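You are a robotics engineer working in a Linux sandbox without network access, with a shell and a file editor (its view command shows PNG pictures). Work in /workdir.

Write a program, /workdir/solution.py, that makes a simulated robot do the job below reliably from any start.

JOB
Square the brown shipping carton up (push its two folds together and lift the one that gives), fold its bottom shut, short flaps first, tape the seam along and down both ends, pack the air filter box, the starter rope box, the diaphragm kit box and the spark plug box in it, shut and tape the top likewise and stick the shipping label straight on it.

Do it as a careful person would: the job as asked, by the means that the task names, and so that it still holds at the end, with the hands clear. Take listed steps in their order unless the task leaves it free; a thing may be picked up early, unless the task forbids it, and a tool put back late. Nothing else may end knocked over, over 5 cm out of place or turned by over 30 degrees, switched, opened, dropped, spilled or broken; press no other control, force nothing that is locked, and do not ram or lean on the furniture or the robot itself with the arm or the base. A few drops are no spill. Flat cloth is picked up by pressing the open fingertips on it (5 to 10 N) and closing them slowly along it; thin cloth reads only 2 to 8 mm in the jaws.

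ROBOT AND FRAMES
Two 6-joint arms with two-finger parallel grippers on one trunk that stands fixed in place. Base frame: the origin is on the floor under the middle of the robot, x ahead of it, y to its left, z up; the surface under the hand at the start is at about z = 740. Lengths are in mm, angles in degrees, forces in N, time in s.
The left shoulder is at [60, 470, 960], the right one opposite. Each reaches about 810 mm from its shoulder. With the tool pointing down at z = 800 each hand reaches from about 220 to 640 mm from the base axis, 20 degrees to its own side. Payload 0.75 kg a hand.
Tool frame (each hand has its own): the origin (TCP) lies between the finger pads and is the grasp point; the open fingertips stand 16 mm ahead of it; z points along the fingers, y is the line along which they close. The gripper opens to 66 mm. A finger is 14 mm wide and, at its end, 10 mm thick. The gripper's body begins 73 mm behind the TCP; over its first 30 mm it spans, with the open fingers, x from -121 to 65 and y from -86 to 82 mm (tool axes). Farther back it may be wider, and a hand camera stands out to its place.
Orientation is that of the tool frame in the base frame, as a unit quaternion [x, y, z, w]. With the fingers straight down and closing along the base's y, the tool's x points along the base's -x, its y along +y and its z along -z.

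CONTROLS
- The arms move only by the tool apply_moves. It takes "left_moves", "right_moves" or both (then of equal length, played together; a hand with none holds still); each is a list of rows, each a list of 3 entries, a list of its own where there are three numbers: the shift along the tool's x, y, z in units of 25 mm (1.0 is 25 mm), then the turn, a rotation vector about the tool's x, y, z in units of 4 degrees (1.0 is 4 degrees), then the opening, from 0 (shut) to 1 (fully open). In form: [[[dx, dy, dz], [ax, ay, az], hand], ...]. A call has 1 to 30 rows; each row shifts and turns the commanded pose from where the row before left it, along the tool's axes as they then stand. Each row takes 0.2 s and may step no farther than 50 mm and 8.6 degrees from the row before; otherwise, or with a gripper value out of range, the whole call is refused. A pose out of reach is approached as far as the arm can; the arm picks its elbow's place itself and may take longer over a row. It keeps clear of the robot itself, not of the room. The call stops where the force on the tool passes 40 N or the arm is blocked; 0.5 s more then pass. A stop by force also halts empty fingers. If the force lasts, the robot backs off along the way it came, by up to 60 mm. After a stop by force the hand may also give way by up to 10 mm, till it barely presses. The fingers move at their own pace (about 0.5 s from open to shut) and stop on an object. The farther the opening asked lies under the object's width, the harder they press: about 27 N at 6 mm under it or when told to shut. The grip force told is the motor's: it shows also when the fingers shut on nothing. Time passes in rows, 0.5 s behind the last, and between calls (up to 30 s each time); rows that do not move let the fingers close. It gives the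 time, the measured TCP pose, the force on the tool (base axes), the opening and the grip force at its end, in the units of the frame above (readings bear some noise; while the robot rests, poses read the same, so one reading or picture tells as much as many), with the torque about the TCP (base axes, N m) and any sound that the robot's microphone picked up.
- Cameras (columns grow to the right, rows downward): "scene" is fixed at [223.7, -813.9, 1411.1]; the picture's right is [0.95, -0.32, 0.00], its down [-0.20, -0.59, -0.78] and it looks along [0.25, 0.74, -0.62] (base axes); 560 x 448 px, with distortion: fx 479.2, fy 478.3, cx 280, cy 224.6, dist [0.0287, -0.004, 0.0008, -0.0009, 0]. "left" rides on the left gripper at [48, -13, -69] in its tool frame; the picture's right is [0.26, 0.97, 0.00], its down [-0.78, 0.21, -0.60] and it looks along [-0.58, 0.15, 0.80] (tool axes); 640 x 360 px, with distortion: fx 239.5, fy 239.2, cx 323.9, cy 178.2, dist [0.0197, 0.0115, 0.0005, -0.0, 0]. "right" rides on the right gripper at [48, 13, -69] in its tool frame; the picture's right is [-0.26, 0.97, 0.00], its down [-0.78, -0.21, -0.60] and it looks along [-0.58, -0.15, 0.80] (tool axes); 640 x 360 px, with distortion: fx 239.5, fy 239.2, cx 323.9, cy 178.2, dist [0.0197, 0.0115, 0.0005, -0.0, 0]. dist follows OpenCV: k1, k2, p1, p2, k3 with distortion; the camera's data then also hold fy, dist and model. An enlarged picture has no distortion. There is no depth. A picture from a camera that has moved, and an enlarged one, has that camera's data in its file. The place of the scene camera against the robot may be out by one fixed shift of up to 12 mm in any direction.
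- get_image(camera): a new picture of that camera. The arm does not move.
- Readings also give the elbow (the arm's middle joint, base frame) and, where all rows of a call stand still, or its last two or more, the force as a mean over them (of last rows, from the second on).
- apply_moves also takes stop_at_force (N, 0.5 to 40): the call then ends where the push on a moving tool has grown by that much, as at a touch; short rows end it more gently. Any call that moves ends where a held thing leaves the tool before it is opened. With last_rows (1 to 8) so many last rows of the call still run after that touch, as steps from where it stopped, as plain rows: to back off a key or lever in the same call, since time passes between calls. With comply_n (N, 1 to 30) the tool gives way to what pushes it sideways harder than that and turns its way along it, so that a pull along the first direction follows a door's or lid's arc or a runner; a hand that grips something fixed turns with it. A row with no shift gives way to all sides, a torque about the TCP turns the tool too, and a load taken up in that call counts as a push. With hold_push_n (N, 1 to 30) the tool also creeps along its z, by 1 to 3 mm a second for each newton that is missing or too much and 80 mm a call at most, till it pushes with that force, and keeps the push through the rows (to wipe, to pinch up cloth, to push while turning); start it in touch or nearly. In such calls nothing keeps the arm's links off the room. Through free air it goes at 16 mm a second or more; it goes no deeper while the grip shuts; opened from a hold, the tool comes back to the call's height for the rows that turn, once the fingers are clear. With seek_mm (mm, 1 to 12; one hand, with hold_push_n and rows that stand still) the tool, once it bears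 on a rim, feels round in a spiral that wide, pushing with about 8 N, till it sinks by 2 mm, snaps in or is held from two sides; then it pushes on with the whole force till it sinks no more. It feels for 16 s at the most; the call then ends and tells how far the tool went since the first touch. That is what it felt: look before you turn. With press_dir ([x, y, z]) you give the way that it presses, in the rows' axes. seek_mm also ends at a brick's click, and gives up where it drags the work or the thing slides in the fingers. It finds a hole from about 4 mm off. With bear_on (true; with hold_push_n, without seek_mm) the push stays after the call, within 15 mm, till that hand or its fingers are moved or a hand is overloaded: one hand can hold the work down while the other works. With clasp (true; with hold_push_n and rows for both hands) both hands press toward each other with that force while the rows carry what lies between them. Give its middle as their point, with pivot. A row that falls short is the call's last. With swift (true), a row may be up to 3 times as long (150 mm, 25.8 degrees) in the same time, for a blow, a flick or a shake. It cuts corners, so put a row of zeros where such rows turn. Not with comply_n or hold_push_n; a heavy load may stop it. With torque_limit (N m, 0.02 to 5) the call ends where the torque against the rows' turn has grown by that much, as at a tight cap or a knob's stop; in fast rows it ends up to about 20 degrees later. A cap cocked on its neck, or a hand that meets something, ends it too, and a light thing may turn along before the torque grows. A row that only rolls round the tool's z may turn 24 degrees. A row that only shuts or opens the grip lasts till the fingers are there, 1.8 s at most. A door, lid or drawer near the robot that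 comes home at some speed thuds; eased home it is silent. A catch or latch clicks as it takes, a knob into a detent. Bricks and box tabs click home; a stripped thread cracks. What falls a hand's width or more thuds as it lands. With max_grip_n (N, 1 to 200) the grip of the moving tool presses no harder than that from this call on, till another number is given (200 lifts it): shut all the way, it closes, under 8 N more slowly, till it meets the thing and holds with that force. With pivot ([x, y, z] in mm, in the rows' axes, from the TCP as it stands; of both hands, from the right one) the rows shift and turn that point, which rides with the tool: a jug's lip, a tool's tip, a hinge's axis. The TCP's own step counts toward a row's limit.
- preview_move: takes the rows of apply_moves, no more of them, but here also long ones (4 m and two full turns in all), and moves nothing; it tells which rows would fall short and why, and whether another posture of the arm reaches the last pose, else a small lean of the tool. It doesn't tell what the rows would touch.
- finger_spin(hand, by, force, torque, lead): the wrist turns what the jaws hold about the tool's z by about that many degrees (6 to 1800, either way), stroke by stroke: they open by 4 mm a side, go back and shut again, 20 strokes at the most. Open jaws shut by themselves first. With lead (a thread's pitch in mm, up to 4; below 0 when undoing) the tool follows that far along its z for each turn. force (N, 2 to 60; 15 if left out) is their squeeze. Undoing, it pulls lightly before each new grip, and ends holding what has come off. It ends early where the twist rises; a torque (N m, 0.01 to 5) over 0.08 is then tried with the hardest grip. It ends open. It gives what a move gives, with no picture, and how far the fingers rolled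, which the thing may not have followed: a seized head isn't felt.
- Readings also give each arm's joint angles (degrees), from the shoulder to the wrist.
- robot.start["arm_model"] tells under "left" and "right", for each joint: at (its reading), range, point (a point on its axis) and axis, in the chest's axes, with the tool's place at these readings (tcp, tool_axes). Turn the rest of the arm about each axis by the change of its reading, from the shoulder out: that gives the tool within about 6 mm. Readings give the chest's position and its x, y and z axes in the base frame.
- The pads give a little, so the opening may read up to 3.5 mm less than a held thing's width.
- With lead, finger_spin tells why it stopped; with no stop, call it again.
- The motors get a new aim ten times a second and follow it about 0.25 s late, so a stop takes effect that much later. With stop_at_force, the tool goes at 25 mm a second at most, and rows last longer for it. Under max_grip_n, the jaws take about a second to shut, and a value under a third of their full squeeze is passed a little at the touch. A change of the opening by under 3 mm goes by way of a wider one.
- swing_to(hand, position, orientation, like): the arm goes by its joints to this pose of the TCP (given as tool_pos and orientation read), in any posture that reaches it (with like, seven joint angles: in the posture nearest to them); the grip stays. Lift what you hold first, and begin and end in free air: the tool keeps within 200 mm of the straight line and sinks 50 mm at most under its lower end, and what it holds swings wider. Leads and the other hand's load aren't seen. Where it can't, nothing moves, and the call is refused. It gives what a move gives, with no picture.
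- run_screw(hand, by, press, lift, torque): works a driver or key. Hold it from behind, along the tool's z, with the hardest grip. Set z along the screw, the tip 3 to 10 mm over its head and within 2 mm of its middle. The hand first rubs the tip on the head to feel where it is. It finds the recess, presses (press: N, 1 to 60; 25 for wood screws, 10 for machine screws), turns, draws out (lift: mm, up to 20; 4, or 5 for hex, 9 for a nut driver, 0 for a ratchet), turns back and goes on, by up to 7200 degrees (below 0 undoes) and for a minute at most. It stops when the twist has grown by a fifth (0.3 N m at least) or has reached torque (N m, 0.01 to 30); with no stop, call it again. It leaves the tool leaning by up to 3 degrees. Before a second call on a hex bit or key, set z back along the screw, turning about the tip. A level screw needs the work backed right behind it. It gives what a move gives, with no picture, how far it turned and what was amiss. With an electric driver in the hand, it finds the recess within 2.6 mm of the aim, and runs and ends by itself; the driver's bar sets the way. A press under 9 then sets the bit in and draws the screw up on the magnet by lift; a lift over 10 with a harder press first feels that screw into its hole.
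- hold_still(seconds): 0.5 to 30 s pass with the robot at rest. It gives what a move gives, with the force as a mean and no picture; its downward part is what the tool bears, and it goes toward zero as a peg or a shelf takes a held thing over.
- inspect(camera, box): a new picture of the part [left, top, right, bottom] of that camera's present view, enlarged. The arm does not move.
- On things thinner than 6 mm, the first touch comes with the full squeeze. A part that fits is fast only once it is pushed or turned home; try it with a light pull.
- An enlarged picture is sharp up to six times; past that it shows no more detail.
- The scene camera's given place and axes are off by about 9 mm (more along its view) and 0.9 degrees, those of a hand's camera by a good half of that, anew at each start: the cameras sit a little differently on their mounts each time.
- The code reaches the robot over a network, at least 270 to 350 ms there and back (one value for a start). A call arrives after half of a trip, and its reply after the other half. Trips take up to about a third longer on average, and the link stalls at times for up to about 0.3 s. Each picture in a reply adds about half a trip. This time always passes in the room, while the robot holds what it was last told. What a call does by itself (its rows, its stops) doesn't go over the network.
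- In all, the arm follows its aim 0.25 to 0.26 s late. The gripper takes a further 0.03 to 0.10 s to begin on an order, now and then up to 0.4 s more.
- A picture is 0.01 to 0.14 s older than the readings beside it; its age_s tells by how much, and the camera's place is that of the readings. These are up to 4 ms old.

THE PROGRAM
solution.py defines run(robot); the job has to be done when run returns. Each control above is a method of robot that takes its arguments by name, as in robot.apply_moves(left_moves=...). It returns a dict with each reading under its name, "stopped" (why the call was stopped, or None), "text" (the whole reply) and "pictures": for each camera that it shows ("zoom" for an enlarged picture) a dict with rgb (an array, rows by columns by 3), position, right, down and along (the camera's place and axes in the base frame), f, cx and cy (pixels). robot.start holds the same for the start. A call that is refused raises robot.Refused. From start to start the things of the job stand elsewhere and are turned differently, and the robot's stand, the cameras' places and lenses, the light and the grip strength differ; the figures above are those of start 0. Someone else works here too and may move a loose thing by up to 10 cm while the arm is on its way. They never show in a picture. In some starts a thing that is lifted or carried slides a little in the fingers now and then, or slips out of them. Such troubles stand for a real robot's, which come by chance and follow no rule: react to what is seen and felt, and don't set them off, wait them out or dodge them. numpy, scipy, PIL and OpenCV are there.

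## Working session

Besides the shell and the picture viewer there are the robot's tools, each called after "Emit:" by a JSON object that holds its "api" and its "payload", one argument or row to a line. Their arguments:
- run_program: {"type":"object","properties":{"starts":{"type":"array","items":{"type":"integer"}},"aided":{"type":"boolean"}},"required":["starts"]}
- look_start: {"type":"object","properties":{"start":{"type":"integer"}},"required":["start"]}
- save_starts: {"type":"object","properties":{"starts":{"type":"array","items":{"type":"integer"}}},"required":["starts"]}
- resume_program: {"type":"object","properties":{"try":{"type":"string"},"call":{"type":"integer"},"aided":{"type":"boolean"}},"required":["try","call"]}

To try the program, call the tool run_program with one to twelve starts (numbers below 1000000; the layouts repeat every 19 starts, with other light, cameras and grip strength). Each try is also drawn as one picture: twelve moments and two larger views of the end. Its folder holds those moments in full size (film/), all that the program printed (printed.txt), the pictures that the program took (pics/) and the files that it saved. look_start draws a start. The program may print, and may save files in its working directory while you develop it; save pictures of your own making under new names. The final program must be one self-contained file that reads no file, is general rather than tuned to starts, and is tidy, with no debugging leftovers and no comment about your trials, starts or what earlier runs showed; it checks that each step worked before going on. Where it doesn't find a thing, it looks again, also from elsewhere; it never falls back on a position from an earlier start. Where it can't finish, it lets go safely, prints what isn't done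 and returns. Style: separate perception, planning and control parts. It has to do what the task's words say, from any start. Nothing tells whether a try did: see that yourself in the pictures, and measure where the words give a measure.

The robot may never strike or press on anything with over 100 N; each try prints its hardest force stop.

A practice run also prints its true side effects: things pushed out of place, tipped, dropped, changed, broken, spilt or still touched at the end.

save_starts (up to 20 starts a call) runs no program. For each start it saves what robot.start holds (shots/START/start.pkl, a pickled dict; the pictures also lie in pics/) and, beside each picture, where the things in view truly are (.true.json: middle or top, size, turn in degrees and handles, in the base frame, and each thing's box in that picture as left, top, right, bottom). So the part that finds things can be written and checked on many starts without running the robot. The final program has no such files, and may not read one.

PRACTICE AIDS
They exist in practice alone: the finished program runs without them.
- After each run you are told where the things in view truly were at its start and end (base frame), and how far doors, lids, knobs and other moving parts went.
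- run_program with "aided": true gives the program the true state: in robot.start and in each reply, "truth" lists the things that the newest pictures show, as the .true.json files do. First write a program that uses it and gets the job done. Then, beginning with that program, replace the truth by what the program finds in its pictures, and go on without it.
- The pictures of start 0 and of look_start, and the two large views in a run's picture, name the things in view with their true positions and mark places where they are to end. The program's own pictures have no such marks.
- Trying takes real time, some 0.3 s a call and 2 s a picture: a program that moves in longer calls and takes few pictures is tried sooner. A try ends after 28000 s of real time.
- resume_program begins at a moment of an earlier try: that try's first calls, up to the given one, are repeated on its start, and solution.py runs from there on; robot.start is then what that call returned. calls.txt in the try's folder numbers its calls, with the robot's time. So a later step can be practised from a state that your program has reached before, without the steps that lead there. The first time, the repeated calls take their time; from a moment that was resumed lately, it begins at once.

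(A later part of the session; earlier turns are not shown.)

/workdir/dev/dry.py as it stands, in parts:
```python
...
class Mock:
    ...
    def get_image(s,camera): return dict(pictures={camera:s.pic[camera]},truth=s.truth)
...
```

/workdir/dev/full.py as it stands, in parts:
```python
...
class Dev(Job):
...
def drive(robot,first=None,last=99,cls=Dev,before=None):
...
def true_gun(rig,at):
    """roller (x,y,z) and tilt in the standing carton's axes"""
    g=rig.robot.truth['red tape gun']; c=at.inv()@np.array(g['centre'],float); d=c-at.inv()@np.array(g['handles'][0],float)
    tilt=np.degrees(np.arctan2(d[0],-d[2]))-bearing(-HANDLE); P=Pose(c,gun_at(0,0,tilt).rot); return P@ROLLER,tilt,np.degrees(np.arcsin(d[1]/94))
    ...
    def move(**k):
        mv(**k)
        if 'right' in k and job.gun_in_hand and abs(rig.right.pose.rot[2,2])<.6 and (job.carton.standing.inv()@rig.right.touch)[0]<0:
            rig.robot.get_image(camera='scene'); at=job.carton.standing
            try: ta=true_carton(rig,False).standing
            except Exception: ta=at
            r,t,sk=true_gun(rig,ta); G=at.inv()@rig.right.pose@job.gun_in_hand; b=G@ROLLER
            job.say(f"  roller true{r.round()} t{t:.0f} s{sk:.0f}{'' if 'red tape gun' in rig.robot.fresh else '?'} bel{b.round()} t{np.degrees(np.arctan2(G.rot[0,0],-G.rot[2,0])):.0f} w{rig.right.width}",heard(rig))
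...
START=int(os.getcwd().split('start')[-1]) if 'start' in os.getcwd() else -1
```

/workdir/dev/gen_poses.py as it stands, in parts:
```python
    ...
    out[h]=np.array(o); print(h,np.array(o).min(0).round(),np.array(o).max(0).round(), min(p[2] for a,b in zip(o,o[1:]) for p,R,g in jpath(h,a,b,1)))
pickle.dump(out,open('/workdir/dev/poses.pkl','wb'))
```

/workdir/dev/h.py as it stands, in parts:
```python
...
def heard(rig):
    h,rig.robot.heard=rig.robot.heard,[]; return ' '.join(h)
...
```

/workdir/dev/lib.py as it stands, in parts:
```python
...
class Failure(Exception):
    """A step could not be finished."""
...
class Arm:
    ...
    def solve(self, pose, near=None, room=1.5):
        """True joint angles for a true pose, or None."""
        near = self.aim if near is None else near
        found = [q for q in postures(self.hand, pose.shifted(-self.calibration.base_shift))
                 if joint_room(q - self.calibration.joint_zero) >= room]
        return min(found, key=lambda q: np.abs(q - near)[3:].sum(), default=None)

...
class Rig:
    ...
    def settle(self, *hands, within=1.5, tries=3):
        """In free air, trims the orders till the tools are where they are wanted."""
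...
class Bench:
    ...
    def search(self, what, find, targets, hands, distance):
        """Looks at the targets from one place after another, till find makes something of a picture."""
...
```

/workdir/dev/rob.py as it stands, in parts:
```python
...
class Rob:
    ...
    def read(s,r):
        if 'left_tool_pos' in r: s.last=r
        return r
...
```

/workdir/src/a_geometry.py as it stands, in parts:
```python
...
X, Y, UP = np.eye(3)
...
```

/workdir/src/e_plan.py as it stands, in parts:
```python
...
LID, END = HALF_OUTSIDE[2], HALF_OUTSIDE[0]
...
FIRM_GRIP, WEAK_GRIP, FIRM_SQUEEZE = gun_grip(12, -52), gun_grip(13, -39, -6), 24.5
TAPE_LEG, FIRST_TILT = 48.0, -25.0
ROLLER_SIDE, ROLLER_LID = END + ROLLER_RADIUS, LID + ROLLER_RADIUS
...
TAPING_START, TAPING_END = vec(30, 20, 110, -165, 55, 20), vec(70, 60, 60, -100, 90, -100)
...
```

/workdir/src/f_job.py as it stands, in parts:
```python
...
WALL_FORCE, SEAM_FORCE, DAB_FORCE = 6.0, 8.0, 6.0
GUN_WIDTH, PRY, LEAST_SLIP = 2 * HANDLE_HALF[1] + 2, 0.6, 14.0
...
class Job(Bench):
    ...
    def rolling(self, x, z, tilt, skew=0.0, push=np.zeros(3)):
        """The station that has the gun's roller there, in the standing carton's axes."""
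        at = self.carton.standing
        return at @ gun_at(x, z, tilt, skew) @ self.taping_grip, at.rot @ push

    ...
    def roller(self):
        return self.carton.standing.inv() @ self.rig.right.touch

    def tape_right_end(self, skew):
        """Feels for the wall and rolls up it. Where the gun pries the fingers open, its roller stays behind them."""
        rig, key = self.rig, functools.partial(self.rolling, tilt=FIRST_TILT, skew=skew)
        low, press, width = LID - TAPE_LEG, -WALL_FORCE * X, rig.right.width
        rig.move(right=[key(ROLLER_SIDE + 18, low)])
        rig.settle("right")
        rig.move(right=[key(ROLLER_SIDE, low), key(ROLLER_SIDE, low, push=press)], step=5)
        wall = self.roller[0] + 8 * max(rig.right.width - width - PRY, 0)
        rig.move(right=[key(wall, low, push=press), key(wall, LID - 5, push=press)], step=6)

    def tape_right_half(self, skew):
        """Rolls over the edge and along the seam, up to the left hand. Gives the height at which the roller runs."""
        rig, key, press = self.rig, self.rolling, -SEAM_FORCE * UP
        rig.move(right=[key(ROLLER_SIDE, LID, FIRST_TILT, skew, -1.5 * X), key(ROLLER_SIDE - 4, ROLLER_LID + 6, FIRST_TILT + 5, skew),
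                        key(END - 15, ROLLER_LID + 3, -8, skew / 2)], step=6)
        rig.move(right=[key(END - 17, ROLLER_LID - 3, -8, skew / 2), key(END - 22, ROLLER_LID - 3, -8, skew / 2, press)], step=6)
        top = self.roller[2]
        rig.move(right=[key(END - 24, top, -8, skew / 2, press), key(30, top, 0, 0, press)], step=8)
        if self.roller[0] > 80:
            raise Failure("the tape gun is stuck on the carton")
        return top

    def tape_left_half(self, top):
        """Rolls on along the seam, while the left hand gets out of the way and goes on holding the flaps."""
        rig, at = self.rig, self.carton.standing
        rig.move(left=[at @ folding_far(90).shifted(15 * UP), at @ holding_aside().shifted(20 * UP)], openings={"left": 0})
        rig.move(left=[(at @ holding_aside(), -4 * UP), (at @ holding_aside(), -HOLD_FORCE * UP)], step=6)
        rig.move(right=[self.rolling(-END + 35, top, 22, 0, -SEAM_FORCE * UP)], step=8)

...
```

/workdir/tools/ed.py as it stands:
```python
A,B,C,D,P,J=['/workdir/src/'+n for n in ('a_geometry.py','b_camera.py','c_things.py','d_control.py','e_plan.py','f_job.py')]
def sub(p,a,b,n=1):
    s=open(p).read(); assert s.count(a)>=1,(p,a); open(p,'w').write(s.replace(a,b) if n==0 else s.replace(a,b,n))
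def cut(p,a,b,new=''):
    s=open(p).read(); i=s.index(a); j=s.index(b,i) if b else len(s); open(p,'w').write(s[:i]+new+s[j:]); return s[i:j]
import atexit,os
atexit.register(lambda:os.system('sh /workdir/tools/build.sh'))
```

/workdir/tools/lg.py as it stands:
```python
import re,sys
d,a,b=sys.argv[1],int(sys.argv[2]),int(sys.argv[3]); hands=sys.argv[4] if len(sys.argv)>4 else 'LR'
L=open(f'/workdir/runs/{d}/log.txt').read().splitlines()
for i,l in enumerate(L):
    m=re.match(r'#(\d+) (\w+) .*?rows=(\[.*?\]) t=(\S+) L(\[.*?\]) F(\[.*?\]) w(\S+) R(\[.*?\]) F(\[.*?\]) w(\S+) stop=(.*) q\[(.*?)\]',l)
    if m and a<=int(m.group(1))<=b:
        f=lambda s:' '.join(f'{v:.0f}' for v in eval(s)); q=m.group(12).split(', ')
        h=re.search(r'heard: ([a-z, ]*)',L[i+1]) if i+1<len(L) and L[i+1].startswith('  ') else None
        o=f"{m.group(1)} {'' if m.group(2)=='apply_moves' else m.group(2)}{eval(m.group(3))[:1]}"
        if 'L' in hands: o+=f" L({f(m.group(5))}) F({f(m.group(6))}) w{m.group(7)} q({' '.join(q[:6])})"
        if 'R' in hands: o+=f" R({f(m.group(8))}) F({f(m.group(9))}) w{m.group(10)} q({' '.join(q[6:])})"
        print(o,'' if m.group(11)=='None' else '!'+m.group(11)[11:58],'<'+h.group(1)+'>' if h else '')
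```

View /workdir/v/a.png

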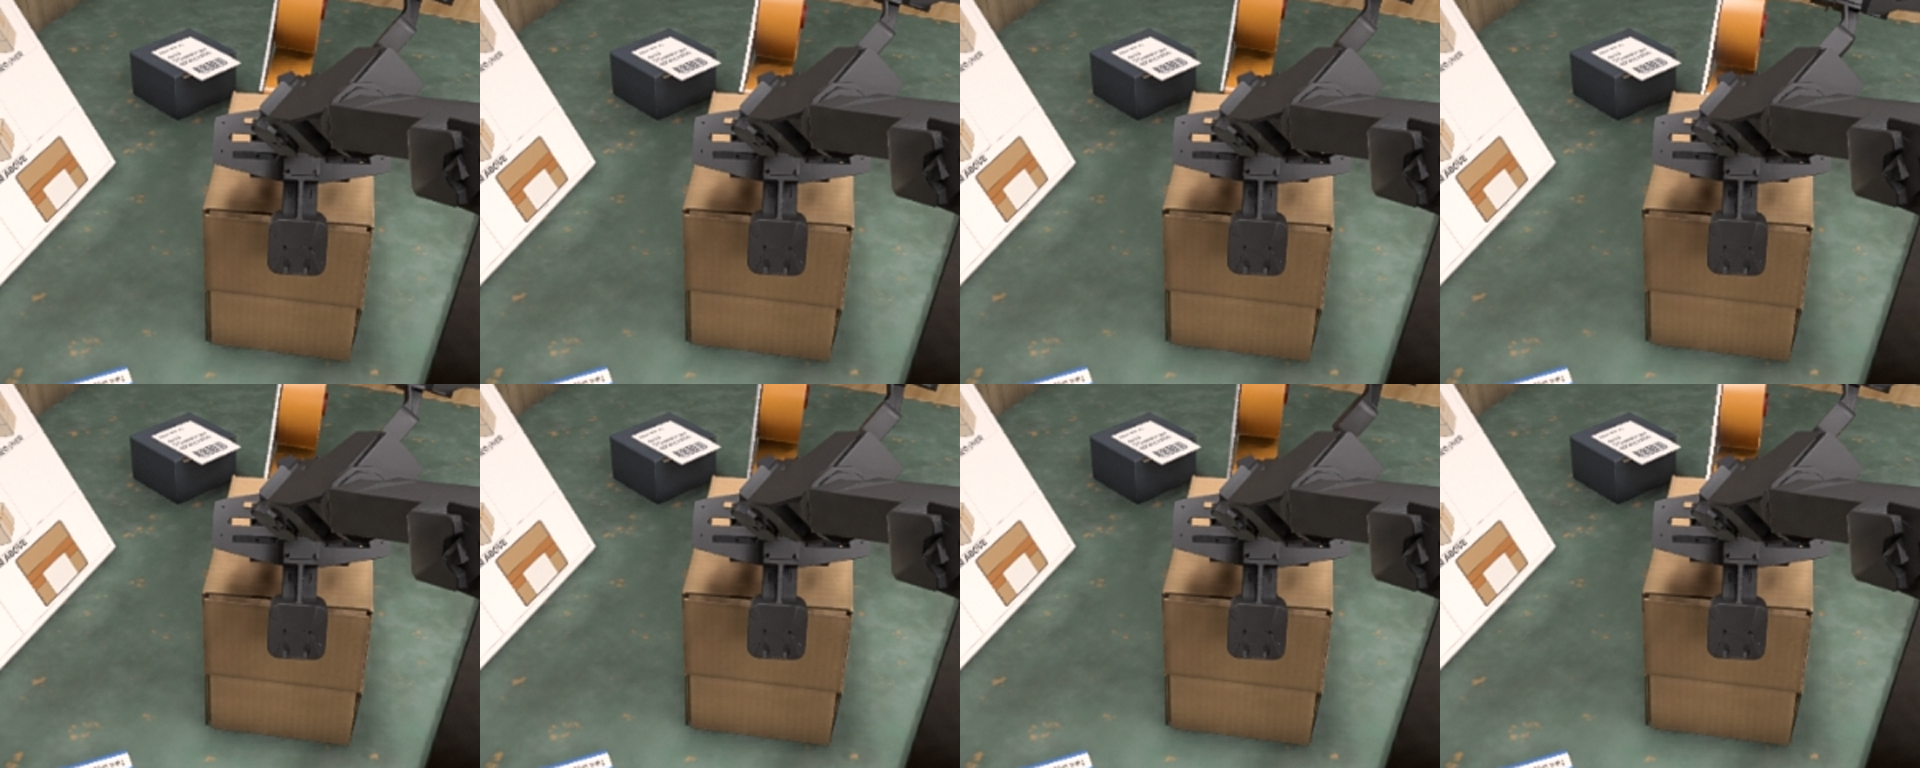

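```bash
cd /workdir; ls runs/078_start57 runs/078_start57/film; grep -n "TAPE_LEG\|FIRST_TILT\|ROLLER_SIDE\|ROLLER_LID" src/e_plan.py src/c_things.py | head -20; python3 tools/lg.py 077_start66 283 310 R | cut -c1-150; python3 tools/lg.py 077_start66 830 856 R | cut -c1-150
```

```text
runs/078_start57:
calls.txt
ck_s1.pkl
ck_s2.pkl
ck_s3.pkl
ck_s4.pkl
film
film.png
log.txt
notes.txt
pics
printed.txt
solution.py
views

runs/078_start57/film:
00_0s.png
01_52s.png
02_89s.png
03_137s.png
04_188s.png
05_234s.png
06_366s.png
07_443s.png
08_623s.png
09_728s.png
10_755s.png
11_783s.png
src/e_plan.py:428:TAPE_LEG, FIRST_TILT = 48.0, -25.0
src/e_plan.py:429:ROLLER_SIDE, ROLLER_LID = END + ROLLER_RADIUS, LID + ROLLER_RADIUS
src/e_plan.py:446:    low = LID - TAPE_LEG
src/e_plan.py:447:    up = ((ROLLER_SIDE + 30, low + 25), (ROLLER_SIDE + 18, low), (ROLLER_SIDE - 5, low), (ROLLER_SIDE - 5, ROLLER_LID + 8))
src/e_plan.py:448:    down = ((-ROLLER_SIDE - 5, low + 8), (-ROLLER_SIDE + 4, low + 8), (-ROLLER_SIDE - 5, LID))
src/e_plan.py:449:    skew = next((skew for skew in range(0, -13, -1) if reaches(up, FIRST_TILT, skew, TAPING_START)), None)
src/e_plan.py:463:    tools = np.concatenate([clasp, gun_at(ROLLER_SIDE + 18, LID - TAPE_LEG, FIRST_TILT) @ gun_points()])
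285 [25] R(532 -276 1054) F(5 2 -9) w22.2 q(26 13 127 -170 64 18)  
287 [2] R(527 -266 1030) F(1 0 0) w22.2 q(28 17 128 -169 69 18)  
288 [1] R(527 -267 1028) F(1 0 -0) w22.2 q(28 17 128 -169 69 18)  
289 [1] R(527 -268 1025) F(0 1 -3) w22.2 q(27 17 128 -170 69 18)  
290 [5] R(516 -245 1026) F(1 -5 -7) w23.0 q(31 17 128 -166 69 18)  <rip>
291 [10] R(511 -236 1064) F(2 -4 -9) w24.0 q(33 11 127 -164 61 16)  
292 [18] R(490 -183 1112) F(-4 -3 -4) w21.7 q(40 6 122 -159 55 -10)  
293 [3] R(489 -182 1109) F(-2 -4 6) w21.7 q(41 7 122 -158 56 -11)  <snap, rip>
294 [12] R(453 -104 1114) F(-1 -3 5) w21.7 q(52 11 115 -147 56 -29)  <rip, rip>
295 [12] R(453 -103 1115) F(-2 -3 6) w21.7 q(53 11 115 -147 56 -29)  
296 [5] R(453 -103 1114) F(0 -2 5) w21.7 q(53 11 115 -147 56 -29)  
297 [23] R(375 57 1110) F(-2 -6 5) w21.7 q(71 26 90 -128 56 -71)  <rip, rip, rip>
299 [11] R(397 7 1171) F(3 8 -5) w21.7 q(66 15 96 -131 48 -71)  
301 [8] R(397 6 1171) F(3 6 -5) w21.7 q(66 15 96 -131 48 -71)  
302 [14] R(397 6 1171) F(3 6 -5) w21.7 q(66 14 96 -131 48 -71)  
304 [30] R(416 -416 932) F(5 2 -4) w21.7 q(14 11 102 -9 77 -14)  <snap>
305 [4] R(399 -414 870) F(-0 0 -2) w21.7 q(10 16 108 0 69 -9)  
306 [1] R(398 -414 867) F(-6 -1 -4) w21.7 q(10 17 108 -1 70 -9)  
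308 [4] R(398 -416 793) F(-0 -1 -2) w21.7 q(9 26 111 -1 57 -9)  
309 [4] R(398 -415 778) F(1 0 3) w21.7 q(10 28 111 -1 55 -9)  
310 [4] R(398 -414 776) F(-4 -1 2) w49.8 q(10 28 111 -1 55 -9)  
830 [3] R(491 -178 1035) F(-3 -4 6) w21.9 q(42 19 124 -157 69 -8)  <snap, rip>
831 [12] R(458 -99 1041) F(-3 -5 6) w21.9 q(54 22 116 -147 67 -25)  <rip, rip>
832 [13] R(457 -98 1041) F(-1 -4 7) w21.9 q(54 22 116 -147 67 -25)  
833 [5] R(457 -98 1041) F(-1 -3 6) w21.9 q(54 22 116 -147 67 -25)  
834 [23] R(385 64 1037) F(-2 -6 5) w21.9 q(71 36 89 -130 63 -65)  <rip, rip, rip>
836 [16] R(407 13 1099) F(2 8 -7) w21.9 q(66 23 98 -134 57 -63)  
838 [8] R(406 13 1099) F(2 7 -7) w21.9 q(66 23 98 -134 57 -63)  
839 [14] R(406 13 1100) F(1 6 -6) w21.9 q(66 23 98 -134 57 -63)  
841 [30] R(412 -419 930) F(7 2 -6) w21.9 q(13 11 102 -10 78 -14)  <snap>
842 [4] R(400 -414 870) F(1 1 -1) w21.9 q(10 16 107 -1 70 -9)  
843 [1] R(399 -416 868) F(2 -0 -2) w21.9 q(9 16 108 0 70 -9)  
845 [4] R(398 -415 794) F(0 0 -2) w21.9 q(10 25 111 -1 57 -9)  
846 [4] R(399 -414 779) F(1 -0 -2) w21.9 q(10 27 111 -1 55 -8)  
847 [4] R(397 -415 778) F(-4 -1 1) w49.8 q(10 28 111 -1 55 -8)  
848 [4] R(412 -410 845) F(-1 -0 -4) w49.8 q(10 21 106 -1 67 -9)  
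853 [12] R(413 -410 847) F(1 -1 -4) w49.8 q(10 21 105 -1 67 -9)  
855 [10] R(316 -161 1025) F(1 0 -3) w66.0 q(50 -1 99 2 67 -18)  
```

View /workdir/runs/078_start57/film.png

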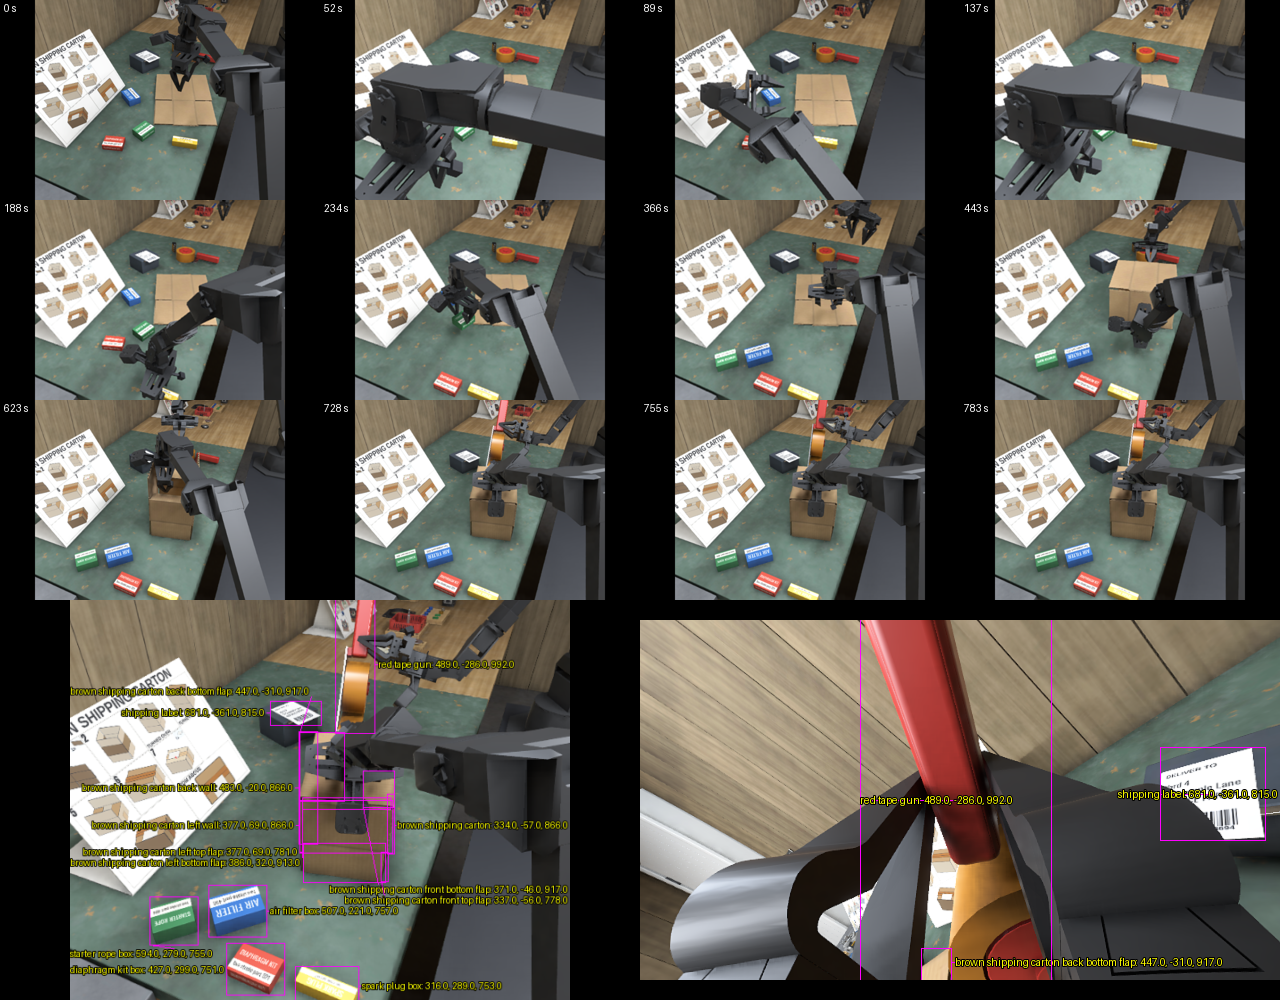

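```bash
cd /workdir; for r in 077_start66 077_start48 076_start57; do echo == $r; grep -n "roller" runs/$r/notes.txt | awk '{ $1=""; $2=""; $3=""; print }' | sed 's/  */ /g; s/\. / /g; s/\.\]/]/g; s/roller //; s/\[ /[/g' | python3 -c "
import sys,re
L=[l.strip() for l in sys.stdin]
out=[];k=99
for l in L:
    m=re.search(r'bel\[(-?\d+)',l); b=int(m.group(1))
    if b>138: k=0; print()
    if k<5: print('   ',l[:110])
    k+=1
"; done
```

```text
== 077_start66
== 077_start48
== 076_start57
```

```bash
cd /workdir; sed -n 385,500p src/e_plan.py; grep -n -i "ROLLER\|HANDLE\|GUN_" src/c_things.py | head -20
```

```text
def holding_short(depth):
    """The open left hand has a finger on each short flap."""
    return tip_at(vec(7, 34, SHORT_HINGE - depth), HOLDING)


def folding_right(angle):
    point = on_flap(X, angle, np.interp(angle, (0, 45, 100), (62, 56, 42)), 4, along=-5)
    return tip_at(point, leaning(rot_z(np.interp(angle, (0, 60), (-35, 0))) @ -X, 46, -X))


def folding_near(angle):
    """The open right hand pushes the near long flap with its upper finger; the lower ends on the wall."""
    axes = leaning(Y, 40, X)
    point = on_flap(-Y, angle, np.interp(angle, (0, 30, 60, 90), (66, 60, 50, 48)), np.interp(angle, (0, 50), (5.5, 2)), along=15)
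    return tip_at(point - 33 * axes[:, 1] * np.sign(axes[2, 1]), axes)


def folding_far(angle):
    """The left hand pushes the far long flap with one finger; the other ends on the near flap."""
    point = on_flap(Y, angle, np.interp(angle, (0, 45, 90), (64, 62, 74.75 - STRADDLE / 2)), np.interp(angle, (0, 90), (2, 4)), along=-25)
    return tip_at(point - Y * (STRADDLE / 2 + np.interp(angle, (0, 90), (0, 2))), leaning(X, 46, X))


def holding_aside():
    """The shut left hand presses on the far flap, clear of the tape gun's way."""
    way = rot_z(-55) @ X
    return tip_at(vec(-58, 56, LID + 3), leaning(way, 60, way))


def spreading(hand, angle):
    """The shut hand pushes a long flap outward: the left one the far flap, the right one the near."""
    s = SIDE[hand]
    return tip_at(on_flap(s * Y, angle, 58, -np.interp(angle, (-60, 0), (5, 7))), leaning(s * X, 45, -s * X))


def gun_grip(lean, x, depth=8.0, turn=0.0):
    """A grip across the handle, in the gun's axes: from the hub's side, or turned by 180 from the other."""
    return Pose((x, HANDLE[1], 0), rot_x(turn)) @ Pose(-depth * UP, rot_y(lean) @ POINTING_DOWN)


# Weak fingers have to hold the gun nearer to its weight, where the roll lets only their tips get at the handle.
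FIRM_GRIP, WEAK_GRIP, FIRM_SQUEEZE = gun_grip(12, -52), gun_grip(13, -39, -6), 24.5
TAPE_LEG, FIRST_TILT = 48.0, -25.0
ROLLER_SIDE, ROLLER_LID = END + ROLLER_RADIUS, LID + ROLLER_RADIUS
SEALING_SPOT, SEALING_DRIFTS = (420, -28, -62), (Pose(), Pose((2, 5, 0), rot_z(-1)))
TAPING_START, TAPING_END = vec(30, 20, 110, -165, 55, 20), vec(70, 60, 60, -100, 90, -100)


def gun_at(x, z, tilt, skew=0.0):
    """The gun with its roller's axis at (x, 0, z), travelling to the left; at tilt 0 it points straight down."""
    return Pose((x, 0, z), rot_z(skew) @ axes_from(-Y, x=X * sind(tilt) - UP * cosd(tilt))) @ Pose(-ROLLER)


def plan_taping(arm, at, grip):
    """The least skew with which the arm gets the gun up the right wall, and the most tilt with
    which it gets it down the left one; or None."""
    def reaches(places, tilt, skew, like):
        track = [arm.solve(at @ gun_at(x, z, tilt, skew) @ grip, like, room=3) for x, z in places]
        return all(q is not None and np.abs(q - like).max() < 90 and trunk_room(arm, q) > 0 for q in track)

    low = LID - TAPE_LEG
    up = ((ROLLER_SIDE + 30, low + 25), (ROLLER_SIDE + 18, low), (ROLLER_SIDE - 5, low), (ROLLER_SIDE - 5, ROLLER_LID + 8))
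    down = ((-ROLLER_SIDE - 5, low + 8), (-ROLLER_SIDE + 4, low + 8), (-ROLLER_SIDE - 5, LID))
    skew = next((skew for skew in range(0, -13, -1) if reaches(up, FIRST_TILT, skew, TAPING_START)), None)
    tilt = next((tilt for tilt in range(52, 43, -2) if reaches(down, tilt, 0, TAPING_END)), None)
    return None if None in (skew, tilt) else (skew, tilt)


def can_seal(arms, at, grip):
    """Whether both arms reach for shutting and taping the carton that stands so."""
    holds = [arms["left"].solve(at @ pose, UPRIGHT_WRIST) for pose in (holding_short(18), folding_far(90), holding_aside())]
    return all(q is not None and q[ELBOW] > 29 for q in holds) and plan_taping(arms["right"], at, grip) is not None


def plan_sealing(arms, roll, flaps, grip, space):
    """The place and turn at which to shut and tape the carton: with room round it, and well within both arms' reach."""
    clasp = clasp_pose("right", Carton(Pose()), (0, 12), 90, 45).shifted(30 * X) @ gripper_points(CLASP_OPENING)
    tools = np.concatenate([clasp, gun_at(ROLLER_SIDE + 18, LID - TAPE_LEG, FIRST_TILT) @ gun_points()])
    best, most = None, 0.0
    for x, y, yaw in sorted(itertools.product(range(388, 437, 8), range(-44, 5, 8), (-58, -60, -62, -64)),
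                            key=lambda spot: np.abs(np.subtract(spot, SEALING_SPOT) * (1, 1, 3)).sum()):
        carton = Carton.resting(x, y, yaw, roll, flaps)
        room = min(space.off(carton.rim()).min(), space.off(carton.standing @ tools).min() + 8, 28)
        if room > most:
            strays = [Pose(carton.pose.pos + size * np.r_[way[:2], 0], rot_z(yaw + 0.45 * size * way[2]))
                      for size in (3, 6, 9) for way in corners(np.ones(3))]
            room *= np.mean([can_seal(arms, at, grip) for at in strays])
        if room > most:
            best, most = (x, y, yaw), room
    return best


def seam_points(first, last):
    return np.linspace((first, 0, LID), (last, 0, LID), int(abs(last - first)) // 5)


def leg_points(out):
    return np.linspace(END * out + (LID - 7) * UP, END * out + (LID - 28) * UP, 8)


def gun_exit(q):
    """Postures that bring the gun back from the left wall.

    There the shoulder is too weak to lift it, so the elbow lifts it and the wrist folds it in first.
    """
    raised = vec(q[0], q[1], 30, q[3], q[4], q[5])
    level = vec(q[0], q[1], 30, q[3], q[4] + 15, -140)
    folded = vec(q[0] - 5, q[1], 36, -113, 122, -140)
    return [raised, level, folded, folded + vec(-10, -25, 20, 0, 0, 0), vec(35, 15, 95, -110, 70, -110)]


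def gun_points():
    """Points on the tape gun's outside."""
    turns = np.linspace(0, 360, 10, endpoint=False)
    rings = [middle + (radius * cosd(a), radius * sind(a), z) for middle, radius in ((ROLL, ROLL_RADIUS), (ROLLER, ROLLER_RADIUS))
144:def gun_reds():
145:    """The gun's red parts: the rounded handle and the face of the hub."""
146:    handle = [(x * (HANDLE_HALF[0] - inset), y * width, z * height) for x, y, z in corners(np.ones(3))
149:    return HANDLE + handle, ROLL + hub
154:    red, reds, fits = view.masks["red"], gun_reds(), []
155:    spine = HANDLE + np.linspace(-1, 1, 12)[:, None] * (55, 0, 0)
156:    for _, place in patches(view, "red", GUN_LEVEL + 27, 66, None if near is None else near @ ROLL):
157:        poses = [on_table(*place[:2], yaw, GUN_LEVEL) @ Pose(-ROLL) for yaw in range(-180, 180, 4)]
160:        fits.append(Fit([(view, red)], lambda values: [on_table(*values, GUN_LEVEL) @ part for part in reds],
163:    return fit and on_table(*fit.values, GUN_LEVEL)
168:    (handle, hub), cover = gun_reds(), []
176:        return [gun @ handle, gun @ hub] if (view.pose.pos - gun @ hub[0]) @ gun.rot[:, 2] > 20 else [gun @ handle]
186:        anchors = [rest @ HANDLE, rest @ hub.mean(0)]
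196:    rest, place = max(map(likeliest, GUN_RESTS), key=lambda pair: overlap(*pair))
198:    fit = best_fit([Fit([(view, view.masks["red"]) for view in views], lambda values: [on_table(*values) @ rest @ part for part in (handle, hub)[:count]],
215:    """The held gun's handle, as far as it is before the camera, and its hub."""
216:    handle, hub = gun_reds()
217:    return [view.tool @ hold @ part for part in (np.maximum(handle, (-135, -99, -99)), hub)]
221:    """How far the held gun's roller has moved between two pictures of the hand; None if that is too far to follow."""
241:    return np.linalg.norm(slid(hold, values * (1, 0, 1, 1, 0)) @ ROLLER - hold @ ROLLER)
```

```bash
cd /workdir; cat > tools/rw.py <<'E'
import re,sys,glob,numpy as np
for d in sys.argv[1:]:
  for f in sorted(glob.glob(f'/workdir/runs/{d}*/log.txt')):
    L=open(f).read().splitlines(); C=[]
    for i,l in enumerate(L):
        m=re.match(r'#(\d+) (\w+) .*?rows=(\[.*?\]) t=(\S+) L(\[.*?\]) F(\[.*?\]) w(\S+) R(\[.*?\]) F(\[.*?\]) w(\S+) stop=(.*) q\[(.*?)\](?: g(\S+),(\S+))?',l)
        if m:
            h=re.search(r'heard: ([a-z, ]*)',L[i+1]) if i+1<len(L) and L[i+1].startswith('  ') else None
            C.append(dict(n=int(m.group(1)),rows=(eval(m.group(3))or[0])[0],p=np.array(eval(m.group(8))),F=np.array(eval(m.group(9))),w=float(m.group(10)),q=eval(m.group(12)),g=m.group(14),h=h.group(1).replace(', ','+').strip() if h else '-'))
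    for i in range(1,len(C)-5):
        a,b,c=C[i-1],C[i],C[i+1]
        if 18<a['w']<25 and a['q'][9]<-140 and a['rows']<=5 and 4<=b['rows']<=8 and b['p'][1]-a['p'][1]>10 and abs(b['p'][2]-a['p'][2])<8 and c['p'][2]-b['p'][2]>20:
            u=np.array([-.47,.88,0])
            print(f.split('/')[-2][:3]+'_'+f.split('start')[-1][:-8],b['n'],'z',round(b['p'][2]),'g',round(float(b['g'] or 0)),'w',a['w'],'|',' | '.join(f"r{x['rows']} in{(x['p']-a['p'])@u:.0f} up{x['p'][2]-a['p'][2]:.0f} p{x['w']-a['w']:.1f} {x['h']}" for x in C[i:i+4]))
E
python3 tools/rw.py 07
```

```text
071_41 253 z 1052 g 33 w 21.9 | r5 in20 up-0 p0.6 rip | r9 in29 up39 p1.5 rip | r19 in99 up88 p-0.1 - | r3 in102 up84 p0.0 rip
071_42 292 z 1049 g 34 w 21.7 | r5 in19 up1 p0.3 rip | r9 in24 up41 p1.2 rip | r19 in99 up89 p0.1 - | r3 in101 up87 p0.2 rip
072_45 243 z 1047 g 33 w 21.9 | r5 in20 up1 p0.3 rip | r9 in24 up42 p1.0 rip | r18 in101 up91 p-0.3 - | r3 in104 up88 p-0.2 rip
072_45 488 z 972 g 33 w 21.8 | r5 in17 up-0 p0.3 rip | r9 in23 up39 p0.7 rip | r18 in102 up90 p0.2 - | r3 in103 up87 p0.3 rip
072_48 436 z 1052 g 29 w 21.9 | r5 in22 up2 p0.5 rip | r10 in33 up40 p2.2 rip | r19 in96 up92 p-0.2 - | r3 in99 up90 p-0.1 rip
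072_48 788 z 976 g 28 w 21.9 | r5 in21 up1 p0.6 rip | r10 in31 up41 p1.7 snap+rip+snap+rip+rip | r19 in95 up91 p0.1 - | r3 in99 up91 p0.1 rip
075_54 279 z 1038 g 32 w 21.8 | r5 in17 up-0 p0.1 rip | r9 in23 up38 p0.7 rip | r18 in97 up87 p0.2 - | r3 in100 up85 p0.3 rip
075_54 549 z 964 g 33 w 21.6 | r5 in18 up-0 p0.4 rip | r9 in24 up40 p1.3 rip | r18 in97 up88 p0.4 - | r3 in100 up86 p0.5 rip
075_66 279 z 1027 g 21 w 21.8 | r5 in22 up2 p0.8 rip | r10 in32 up41 p1.6 rip | r18 in93 up88 p0.1 - | r3 in95 up85 p0.1 rip
075_66 360 z 1027 g 21 w 21.8 | r5 in26 up1 p0.9 - | r10 in38 up41 p2.7 rip | r19 in92 up87 p0.0 - | r3 in95 up83 p0.0 snap+rip
075_66 441 z 1026 g 21 w 21.8 | r5 in28 up-0 p1.1 - | r11 in42 up38 p2.9 - | r19 in94 up84 p0.1 - | r3 in95 up82 p0.4 rip
075_66 521 z 1028 g 22 w 22.0 | r5 in25 up1 p0.9 - | r10 in39 up40 p2.4 - | r19 in93 up87 p-0.2 - | r3 in95 up82 p-0.2 rip
075_74 294 z 1039 g 33 w 21.6 | r5 in17 up1 p0.1 rip | r9 in19 up39 p0.7 rip | r18 in95 up88 p0.0 - | r3 in100 up84 p0.0 rip
075_74 626 z 964 g 33 w 21.4 | r5 in19 up4 p0.1 rip | r9 in21 up41 p0.9 rip | r18 in97 up88 p0.5 - | r3 in100 up86 p0.6 rip
076_57 279 z 1018 g 21 w 21.8 | r5 in22 up3 p0.6 - | r10 in31 up43 p1.9 - | r2 in31 up51 p1.9 - | r18 in94 up90 p0.0 -
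076_57 371 z 1019 g 21 w 21.7 | r5 in23 up1 p0.9 rip | r10 in33 up40 p2.2 rip | r2 in33 up51 p2.2 - | r18 in94 up87 p-0.1 -
076_57 736 z 945 g 21 w 21.8 | r5 in26 up1 p1.2 - | r11 in40 up40 p2.8 rip | r3 in41 up53 p2.9 - | r19 in96 up86 p-0.4 -
076_57 837 z 944 g 21 w 21.9 | r5 in26 up1 p0.8 - | r10 in40 up40 p2.6 rip | r3 in40 up53 p2.6 - | r19 in97 up86 p0.1 -
076_57 941 z 942 g 21 w 21.9 | r5 in26 up-1 p0.7 rip | r10 in38 up40 p2.2 snap+rip | r2 in39 up51 p2.2 - | r18 in95 up86 p0.1 -
076_66 284 z 1024 g 21 w 21.6 | r5 in23 up-1 p1.1 - | r10 in32 up40 p2.2 rip | r2 in32 up51 p2.2 rip | r18 in93 up89 p0.7 -
076_66 370 z 1026 g 20 w 21.5 | r5 in22 up0 p0.9 rip | r10 in31 up39 p2.0 rip | r2 in31 up50 p2.0 - | r18 in93 up88 p0.6 -
076_66 768 z 950 g 22 w 21.5 | r5 in28 up-2 p1.4 rip | r11 in42 up41 p3.3 snap+rip | r3 in42 up57 p3.4 - | r19 in94 up86 p0.3 -
077_48 228 z 1031 g 29 w 21.9 | r5 in18 up1 p0.0 rip | r9 in24 up41 p0.7 rip | r17 in90 up92 p-0.2 - | r3 in93 up86 p-0.1 rip
077_48 354 z 1027 g 28 w 22.0 | r5 in20 up-2 p0.5 rip | r9 in27 up42 p1.6 rip | r18 in90 up89 p-0.2 - | r3 in92 up87 p-0.2 rip
077_48 586 z 954 g 29 w 21.6 | r5 in18 up2 p0.5 rip | r9 in21 up41 p1.0 rip | r17 in91 up90 p0.3 - | r3 in94 up87 p0.4 rip
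077_48 722 z 954 g 29 w 22.0 | r5 in22 up-0 p0.4 rip | r9 in24 up40 p1.1 snap+rip+snap+rip+rip | r18 in91 up89 p0.1 - | r3 in92 up86 p0.1 rip
077_66 290 z 1026 g 21 w 22.2 | r5 in25 up1 p0.8 rip | r10 in35 up38 p1.8 - | r18 in92 up87 p-0.5 - | r3 in94 up84 p-0.5 snap+rip
077_66 359 z 1025 g 21 w 22.0 | r5 in24 up0 p0.9 rip | r10 in33 up40 p1.5 rip | r18 in94 up87 p0.2 - | r3 in95 up85 p0.1 rip
077_66 527 z 1025 g 21 w 21.7 | r5 in27 up-1 p1.6 rip | r10 in36 up39 p2.3 - | r18 in92 up90 p0.4 - | r3 in95 up84 p1.2 snap+rip
077_66 592 z 1022 g 21 w 21.9 | r5 in21 up-4 p0.3 rip | r10 in30 up38 p1.6 rip | r18 in93 up88 p-0.2 - | r3 in96 up83 p-0.2 rip
077_66 827 z 953 g 21 w 21.7 | r5 in21 up0 p0.4 rip | r9 in34 up40 p2.2 snap+rip+snap+rip | r18 in95 up85 p0.2 - | r3 in96 up83 p0.2 snap+rip
077_66 902 z 951 g 21 w 21.9 | r5 in26 up-2 p1.0 rip | r10 in38 up40 p2.3 snap+rip | r18 in94 up87 p-0.4 - | r3 in96 up82 p-0.4 snap+rip
077_66 977 z 951 g 21 w 21.7 | r5 in25 up-1 p1.3 - | r9 in35 up41 p2.3 rip | r18 in93 up85 p0.1 - | r3 in94 up83 p0.1 snap+rip
077_66 1054 z 954 g 21 w 21.8 | r5 in27 up2 p1.0 - | r10 in38 up41 p2.3 rip+snap+rip | r18 in93 up87 p-0.1 - | r3 in95 up83 p-0.1 snap+rip
078_57 294 z 972 g 21 w 21.8 | r5 in20 up0 p0.3 - | r6 in21 up27 p0.3 - | r6 in21 up54 p0.3 - | r6 in21 up82 p0.3 -
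078_57 308 z 973 g 21 w 22.1 | r5 in18 up0 p0.0 - | r6 in19 up26 p0.0 - | r6 in20 up54 p0.0 - | r6 in20 up82 p0.0 -
078_57 325 z 956 g 21 w 21.8 | r5 in24 up-2 p1.1 - | r7 in32 up26 p2.5 - | r6 in34 up53 p2.5 - | r6 in35 up81 p2.5 -
078_57 332 z 974 g 21 w 22.0 | r5 in24 up-1 p1.2 - | r7 in34 up26 p2.3 - | r6 in36 up54 p2.4 - | r6 in36 up83 p2.4 -
078_57 340 z 984 g 21 w 21.9 | r5 in18 up-3 p0.0 - | r6 in20 up24 p0.0 - | r6 in21 up52 p0.0 - | r6 in21 up80 p0.0 -
```

```bash
cd /workdir; sed -i 's/C\[i:i+4\]/C[i:i+5]/' tools/rw.py; python3 tools/rw.py 076; for r in runs/07[1-7]*; do echo $r $(grep -c "roller" $r/notes.txt); done; sed -n 1,40p src/c_things.py | grep -n -i "roll\|handle\|gun"; grep -n "^ROLL\|^HANDLE\|^GUN\|ROLLER_RADIUS =" src/*.py
```

```text
076_57 279 z 1018 g 21 w 21.8 | r5 in22 up3 p0.6 - | r10 in31 up43 p1.9 - | r2 in31 up51 p1.9 - | r18 in94 up90 p0.0 - | r3 in94 up87 p0.2 -
076_57 371 z 1019 g 21 w 21.7 | r5 in23 up1 p0.9 rip | r10 in33 up40 p2.2 rip | r2 in33 up51 p2.2 - | r18 in94 up87 p-0.1 - | r3 in97 up86 p0.0 rip
076_57 736 z 945 g 21 w 21.8 | r5 in26 up1 p1.2 - | r11 in40 up40 p2.8 rip | r3 in41 up53 p2.9 - | r19 in96 up86 p-0.4 - | r3 in96 up83 p0.2 snap+rip
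076_57 837 z 944 g 21 w 21.9 | r5 in26 up1 p0.8 - | r10 in40 up40 p2.6 rip | r3 in40 up53 p2.6 - | r19 in97 up86 p0.1 - | r3 in97 up83 p0.5 snap+rip
076_57 941 z 942 g 21 w 21.9 | r5 in26 up-1 p0.7 rip | r10 in38 up40 p2.2 snap+rip | r2 in39 up51 p2.2 - | r18 in95 up86 p0.1 - | r3 in96 up82 p0.6 snap+rip
076_66 284 z 1024 g 21 w 21.6 | r5 in23 up-1 p1.1 - | r10 in32 up40 p2.2 rip | r2 in32 up51 p2.2 rip | r18 in93 up89 p0.7 - | r3 in94 up87 p0.6 rip
076_66 370 z 1026 g 20 w 21.5 | r5 in22 up0 p0.9 rip | r10 in31 up39 p2.0 rip | r2 in31 up50 p2.0 - | r18 in93 up88 p0.6 - | r3 in94 up85 p0.7 rip
076_66 768 z 950 g 22 w 21.5 | r5 in28 up-2 p1.4 rip | r11 in42 up41 p3.3 snap+rip | r3 in42 up57 p3.4 - | r19 in94 up86 p0.3 - | r3 in95 up83 p0.3 snap+rip
runs/071_start41 8
runs/071_start42 8
runs/071_start47 0
runs/071_start57 0
runs/072_start45 20
runs/072_start48 15
runs/072_start54 0
runs/072_start66 0
runs/072_start74 0
runs/072_start76 0
runs/073_start57 0
runs/073_start76 0
runs/074_start57 0
runs/074_start76 0
runs/075_start54 17
runs/075_start57 0
runs/075_start66 24
runs/075_start74 18
runs/076_start57 43
runs/076_start66 22
runs/077_start48 4
runs/077_start66 14
13:        for a, b in zip(hull, np.roll(hull, -1)):
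src/a_geometry.py:351:GUN_LEVEL, GUN_WEIGHT = TABLE + 29, 4.5
src/a_geometry.py:352:GUN_MASS_CENTRE, ROLL, ROLL_RADIUS, ROLLER, ROLLER_RADIUS = vec(30, 0, 0), vec(35.5, 8.5, 0), 55.0, vec(141.5, -51, 0), 12.0
src/a_geometry.py:353:HANDLE, HANDLE_HALF, HUB_RADIUS = vec(-88.5, -17, 0), vec(65, 11, 15), 37.0
src/a_geometry.py:354:GUN_BLOCKS = ([(Pose(HANDLE), HANDLE_HALF), (Pose((110, -38, 0)), vec(44, 25, 29))] +
src/a_geometry.py:357:GUN_RESTS = [Pose(29 * UP), Pose(29 * UP, rot_x(180)),
src/e_plan.py:429:ROLLER_SIDE, ROLLER_LID = END + ROLLER_RADIUS, LID + ROLLER_RADIUS
src/f_job.py:185:GUN_WIDTH, PRY, LEAST_SLIP = 2 * HANDLE_HALF[1] + 2, 0.6, 14.0
```

```bash
cd /workdir; for r in 075_start66 076_start57 076_start66 075_start74; do echo == $r; grep "roller" runs/$r/notes.txt | sed 's/ t[0-9]* c[0-9]*\]/]/; s/  */ /g; s/\. / /g; s/\.\]/]/g; s/roller //; s/\[ /[/g' | grep -E "true\[(1[0-9][0-9]|9[0-9]|8[0-9]) " | cut -c1-110; done
```

```text
== 075_start66
== 076_start57
== 076_start66
== 075_start74
```

```bash
cd /workdir; grep "roller" runs/076_start57/notes.txt | head -5;  for r in 075_start66 076_start57 076_start66; do echo == $r; grep "roller" runs/$r/notes.txt | sed -E 's/ t[0-9]+ c[0-9]+\]/]/; s/ +/ /g; s/\.( |\])/\1/g; s/roller //; s/\[ /[/g' | cut -c1-100 | awk '{print}' | grep -vE "true\[-" ; done
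```

```text
[288 t669 c67]   roller true[-66.   8.  64.] t23 s5 bel[-69.   2.  66.] t23 w21.7 
[291 t679 c67]   roller true[-128.   -8.   46.] t64 s7 bel[-130.   -1.   51.] t65 w21.7 
[293 t681 c68]   roller true[-129.   -9.   41.] t66 s7 bel[-130.   -0.   46.] t67 w21.7 
[295 t683 c68]   roller true[-128.  -11.   28.] t68 s9 bel[-124.   -2.   46.] t74 w22.8 
[297 t684 c68]   roller true[-127.  -12.   25.] t69 s11 bel[-119.   -5.   52.] t79 w23.9 
== 075_start66
== 076_start57
== 076_start66
```

```bash
cd /workdir; cp -r src dev/src_bak_10; PYTHONPATH=tools python3 - <<'E'
from ed import *
cut(J,'    def tape_right_end(self, skew):','    def tape_left_half(self, top):','''    def tape_right_end(self, skew):
        """Feels for the wall and rolls up it to its edge. Where the gun pries the fingers open, its roller lags behind them."""
        rig, key = self.rig, functools.partial(self.rolling, tilt=FIRST_TILT, skew=skew)
        low, press, width = LID - TAPE_LEG + (0 if self.taping_grip is FIRM_GRIP else 6), -WALL_FORCE * X, rig.right.width
        rig.move(right=[key(ROLLER_SIDE + 18, low)])
        rig.settle("right")
        rig.move(right=[key(ROLLER_SIDE, low), key(ROLLER_SIDE, low, push=press)], step=5)
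        wall = self.roller[0] + 8 * max(rig.right.width - width - PRY, 0)
        rig.move(right=[key(wall, low, push=press), key(wall, LID - 10, push=press)], step=6)
        edge = LID + 6 * max(rig.right.width - width, 0)
        rig.move(right=[key(wall, edge, push=press), key(ROLLER_SIDE - 4, edge + 14, push=press / 2),
                        self.rolling(END - 12, ROLLER_LID + 6, -8, skew / 2)], step=5)
        rig.move(right=[self.rolling(END - 14, ROLLER_LID - 3, -8, skew / 2),
                        self.rolling(END - 18, ROLLER_LID - 3, -8, skew / 2, -SEAM_FORCE * UP)], step=6)

    def tape_right_half(self, skew):
        """Rolls along the seam, up to the left hand. Gives the height at which the roller runs."""
        key, press, top = self.rolling, -SEAM_FORCE * UP, self.roller[2]
        self.rig.move(right=[key(END - 20, top, -8, skew / 2, press), key(30, top, 0, 0, press)], step=8)
        if self.roller[0] > 80:
            raise Failure("the tape gun is stuck on the carton")
        return top

''')
E
sed -n '/def tape_right_end/,/def tape_left_half/p' src/f_job.py | tail -12
cat > solution.py <<'E'
import sys; sys.path.insert(0,'/workdir/dev')
from full import *
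class Stop(BaseException): pass
def snd(rig): return '+'.join(x.split(':')[-1] for x in heard(rig).replace(', ','+').split()) or '-'
class X_(Dev):
    def tape_right_end(s,skew):
        rig=s.rig; at=s.carton.standing
        if s.taping_grip is FIRM_GRIP or rig.right.squeeze>26.5:
            heard(rig); super().tape_right_end(skew); print('edge',round(rig.right.squeeze),heard(rig)); return
        V=[(-25,0),(-33,1),(-17,1),(-42,1),(-25,1),(-10,1),(-33,0),(-17,0)]
        V=V[START%4*2:]+V[:START%4*2]
        for tilt,staged in V:
            try:
                sk=next(k for k in range(0,-25,-2) if all(rig.right.solve(s.rolling(x,z,tilt,k)[0],TAPING_START,3) is not None for x,z in((ROLLER_SIDE+18,10),(ROLLER_SIDE-12,10),(ROLLER_SIDE-12,80))))
                key=functools.partial(s.rolling,tilt=tilt,skew=sk); low=12
                rig.move(right=[key(ROLLER_SIDE+22,75),key(ROLLER_SIDE+18,low)]); rig.settle('right'); w=rig.right.width; heard(rig)
                def st(): return f'x{s.roller[0]-ROLLER_SIDE:.0f} p{rig.right.width-w:.1f} {snd(rig)}|'
                def tr():
                    rig.robot.get_image(camera='scene'); r,t,k=true_gun(rig,at); return f'T({r[0]:.0f},{r[2]:.0f},t{t:.0f})'
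                o=[]; f=6
                if staged:
                    rig.move(right=[key(ROLLER_SIDE,low)],step=5)
                    for f in (2,3,4,5,6):
                        rig.move(right=[key(ROLLER_SIDE,low,push=-f*X)]); o+=[f'{f}:'+st()]
                        if 'rip' in o[-1]: break
                    f+=1; wall=ROLLER_SIDE
                else:
                    rig.move(right=[key(ROLLER_SIDE,low),key(ROLLER_SIDE,low,push=-f*X)],step=5); o+=[st()]
                    wall=s.roller[0]+8*max(rig.right.width-w-PRY,0)
                press=-f*X; o+=[tr()]
                rig.move(right=[key(wall,low,push=press),key(wall,LID-10,push=press)],step=6); o+=['up',st()]
                edge=LID+6*max(rig.right.width-w,0)
                rig.move(right=[key(wall,edge,push=press)],step=5); o+=[st(),tr()]
                rig.move(right=[key(ROLLER_SIDE-4,edge+14,push=press/2),s.rolling(END-12,ROLLER_LID+6,-8,sk/2)],step=5); o+=['over',snd(rig)]
                rig.move(right=[s.rolling(END-14,ROLLER_LID-3,-8,sk/2),s.rolling(END-18,ROLLER_LID-3,-8,sk/2,-SEAM_FORCE*UP)],step=6); o+=['lid',snd(rig),tr()]
                top=s.roller[2]; rig.move(right=[s.rolling(END-50,top,-8,sk/2,-SEAM_FORCE*UP)],step=8); o+=[snd(rig)]
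                print(tilt,sk,*o)
                rig.move(right=[s.rolling(END-50,top,-8,sk/2),s.rolling(END-40,top+25,-8,sk/2)],step=10)
            except (Failure,StopIteration) as e: print(tilt,'fail',e)
        raise Stop
def run(robot):
    try: drive(robot,cls=X_)
    except Stop: pass
E
python3 -c "
import ast;ast.parse(open('solution.py').read())"
```

```text
        rig.move(right=[self.rolling(END - 14, ROLLER_LID - 3, -8, skew / 2),
                        self.rolling(END - 18, ROLLER_LID - 3, -8, skew / 2, -SEAM_FORCE * UP)], step=6)

    def tape_right_half(self, skew):
        """Rolls along the seam, up to the left hand. Gives the height at which the roller runs."""
        key, press, top = self.rolling, -SEAM_FORCE * UP, self.roller[2]
        self.rig.move(right=[key(END - 20, top, -8, skew / 2, press), key(30, top, 0, 0, press)], step=8)
        if self.roller[0] > 80:
            raise Failure("the tape gun is stuck on the carton")
        return top

    def tape_left_half(self, top):
```

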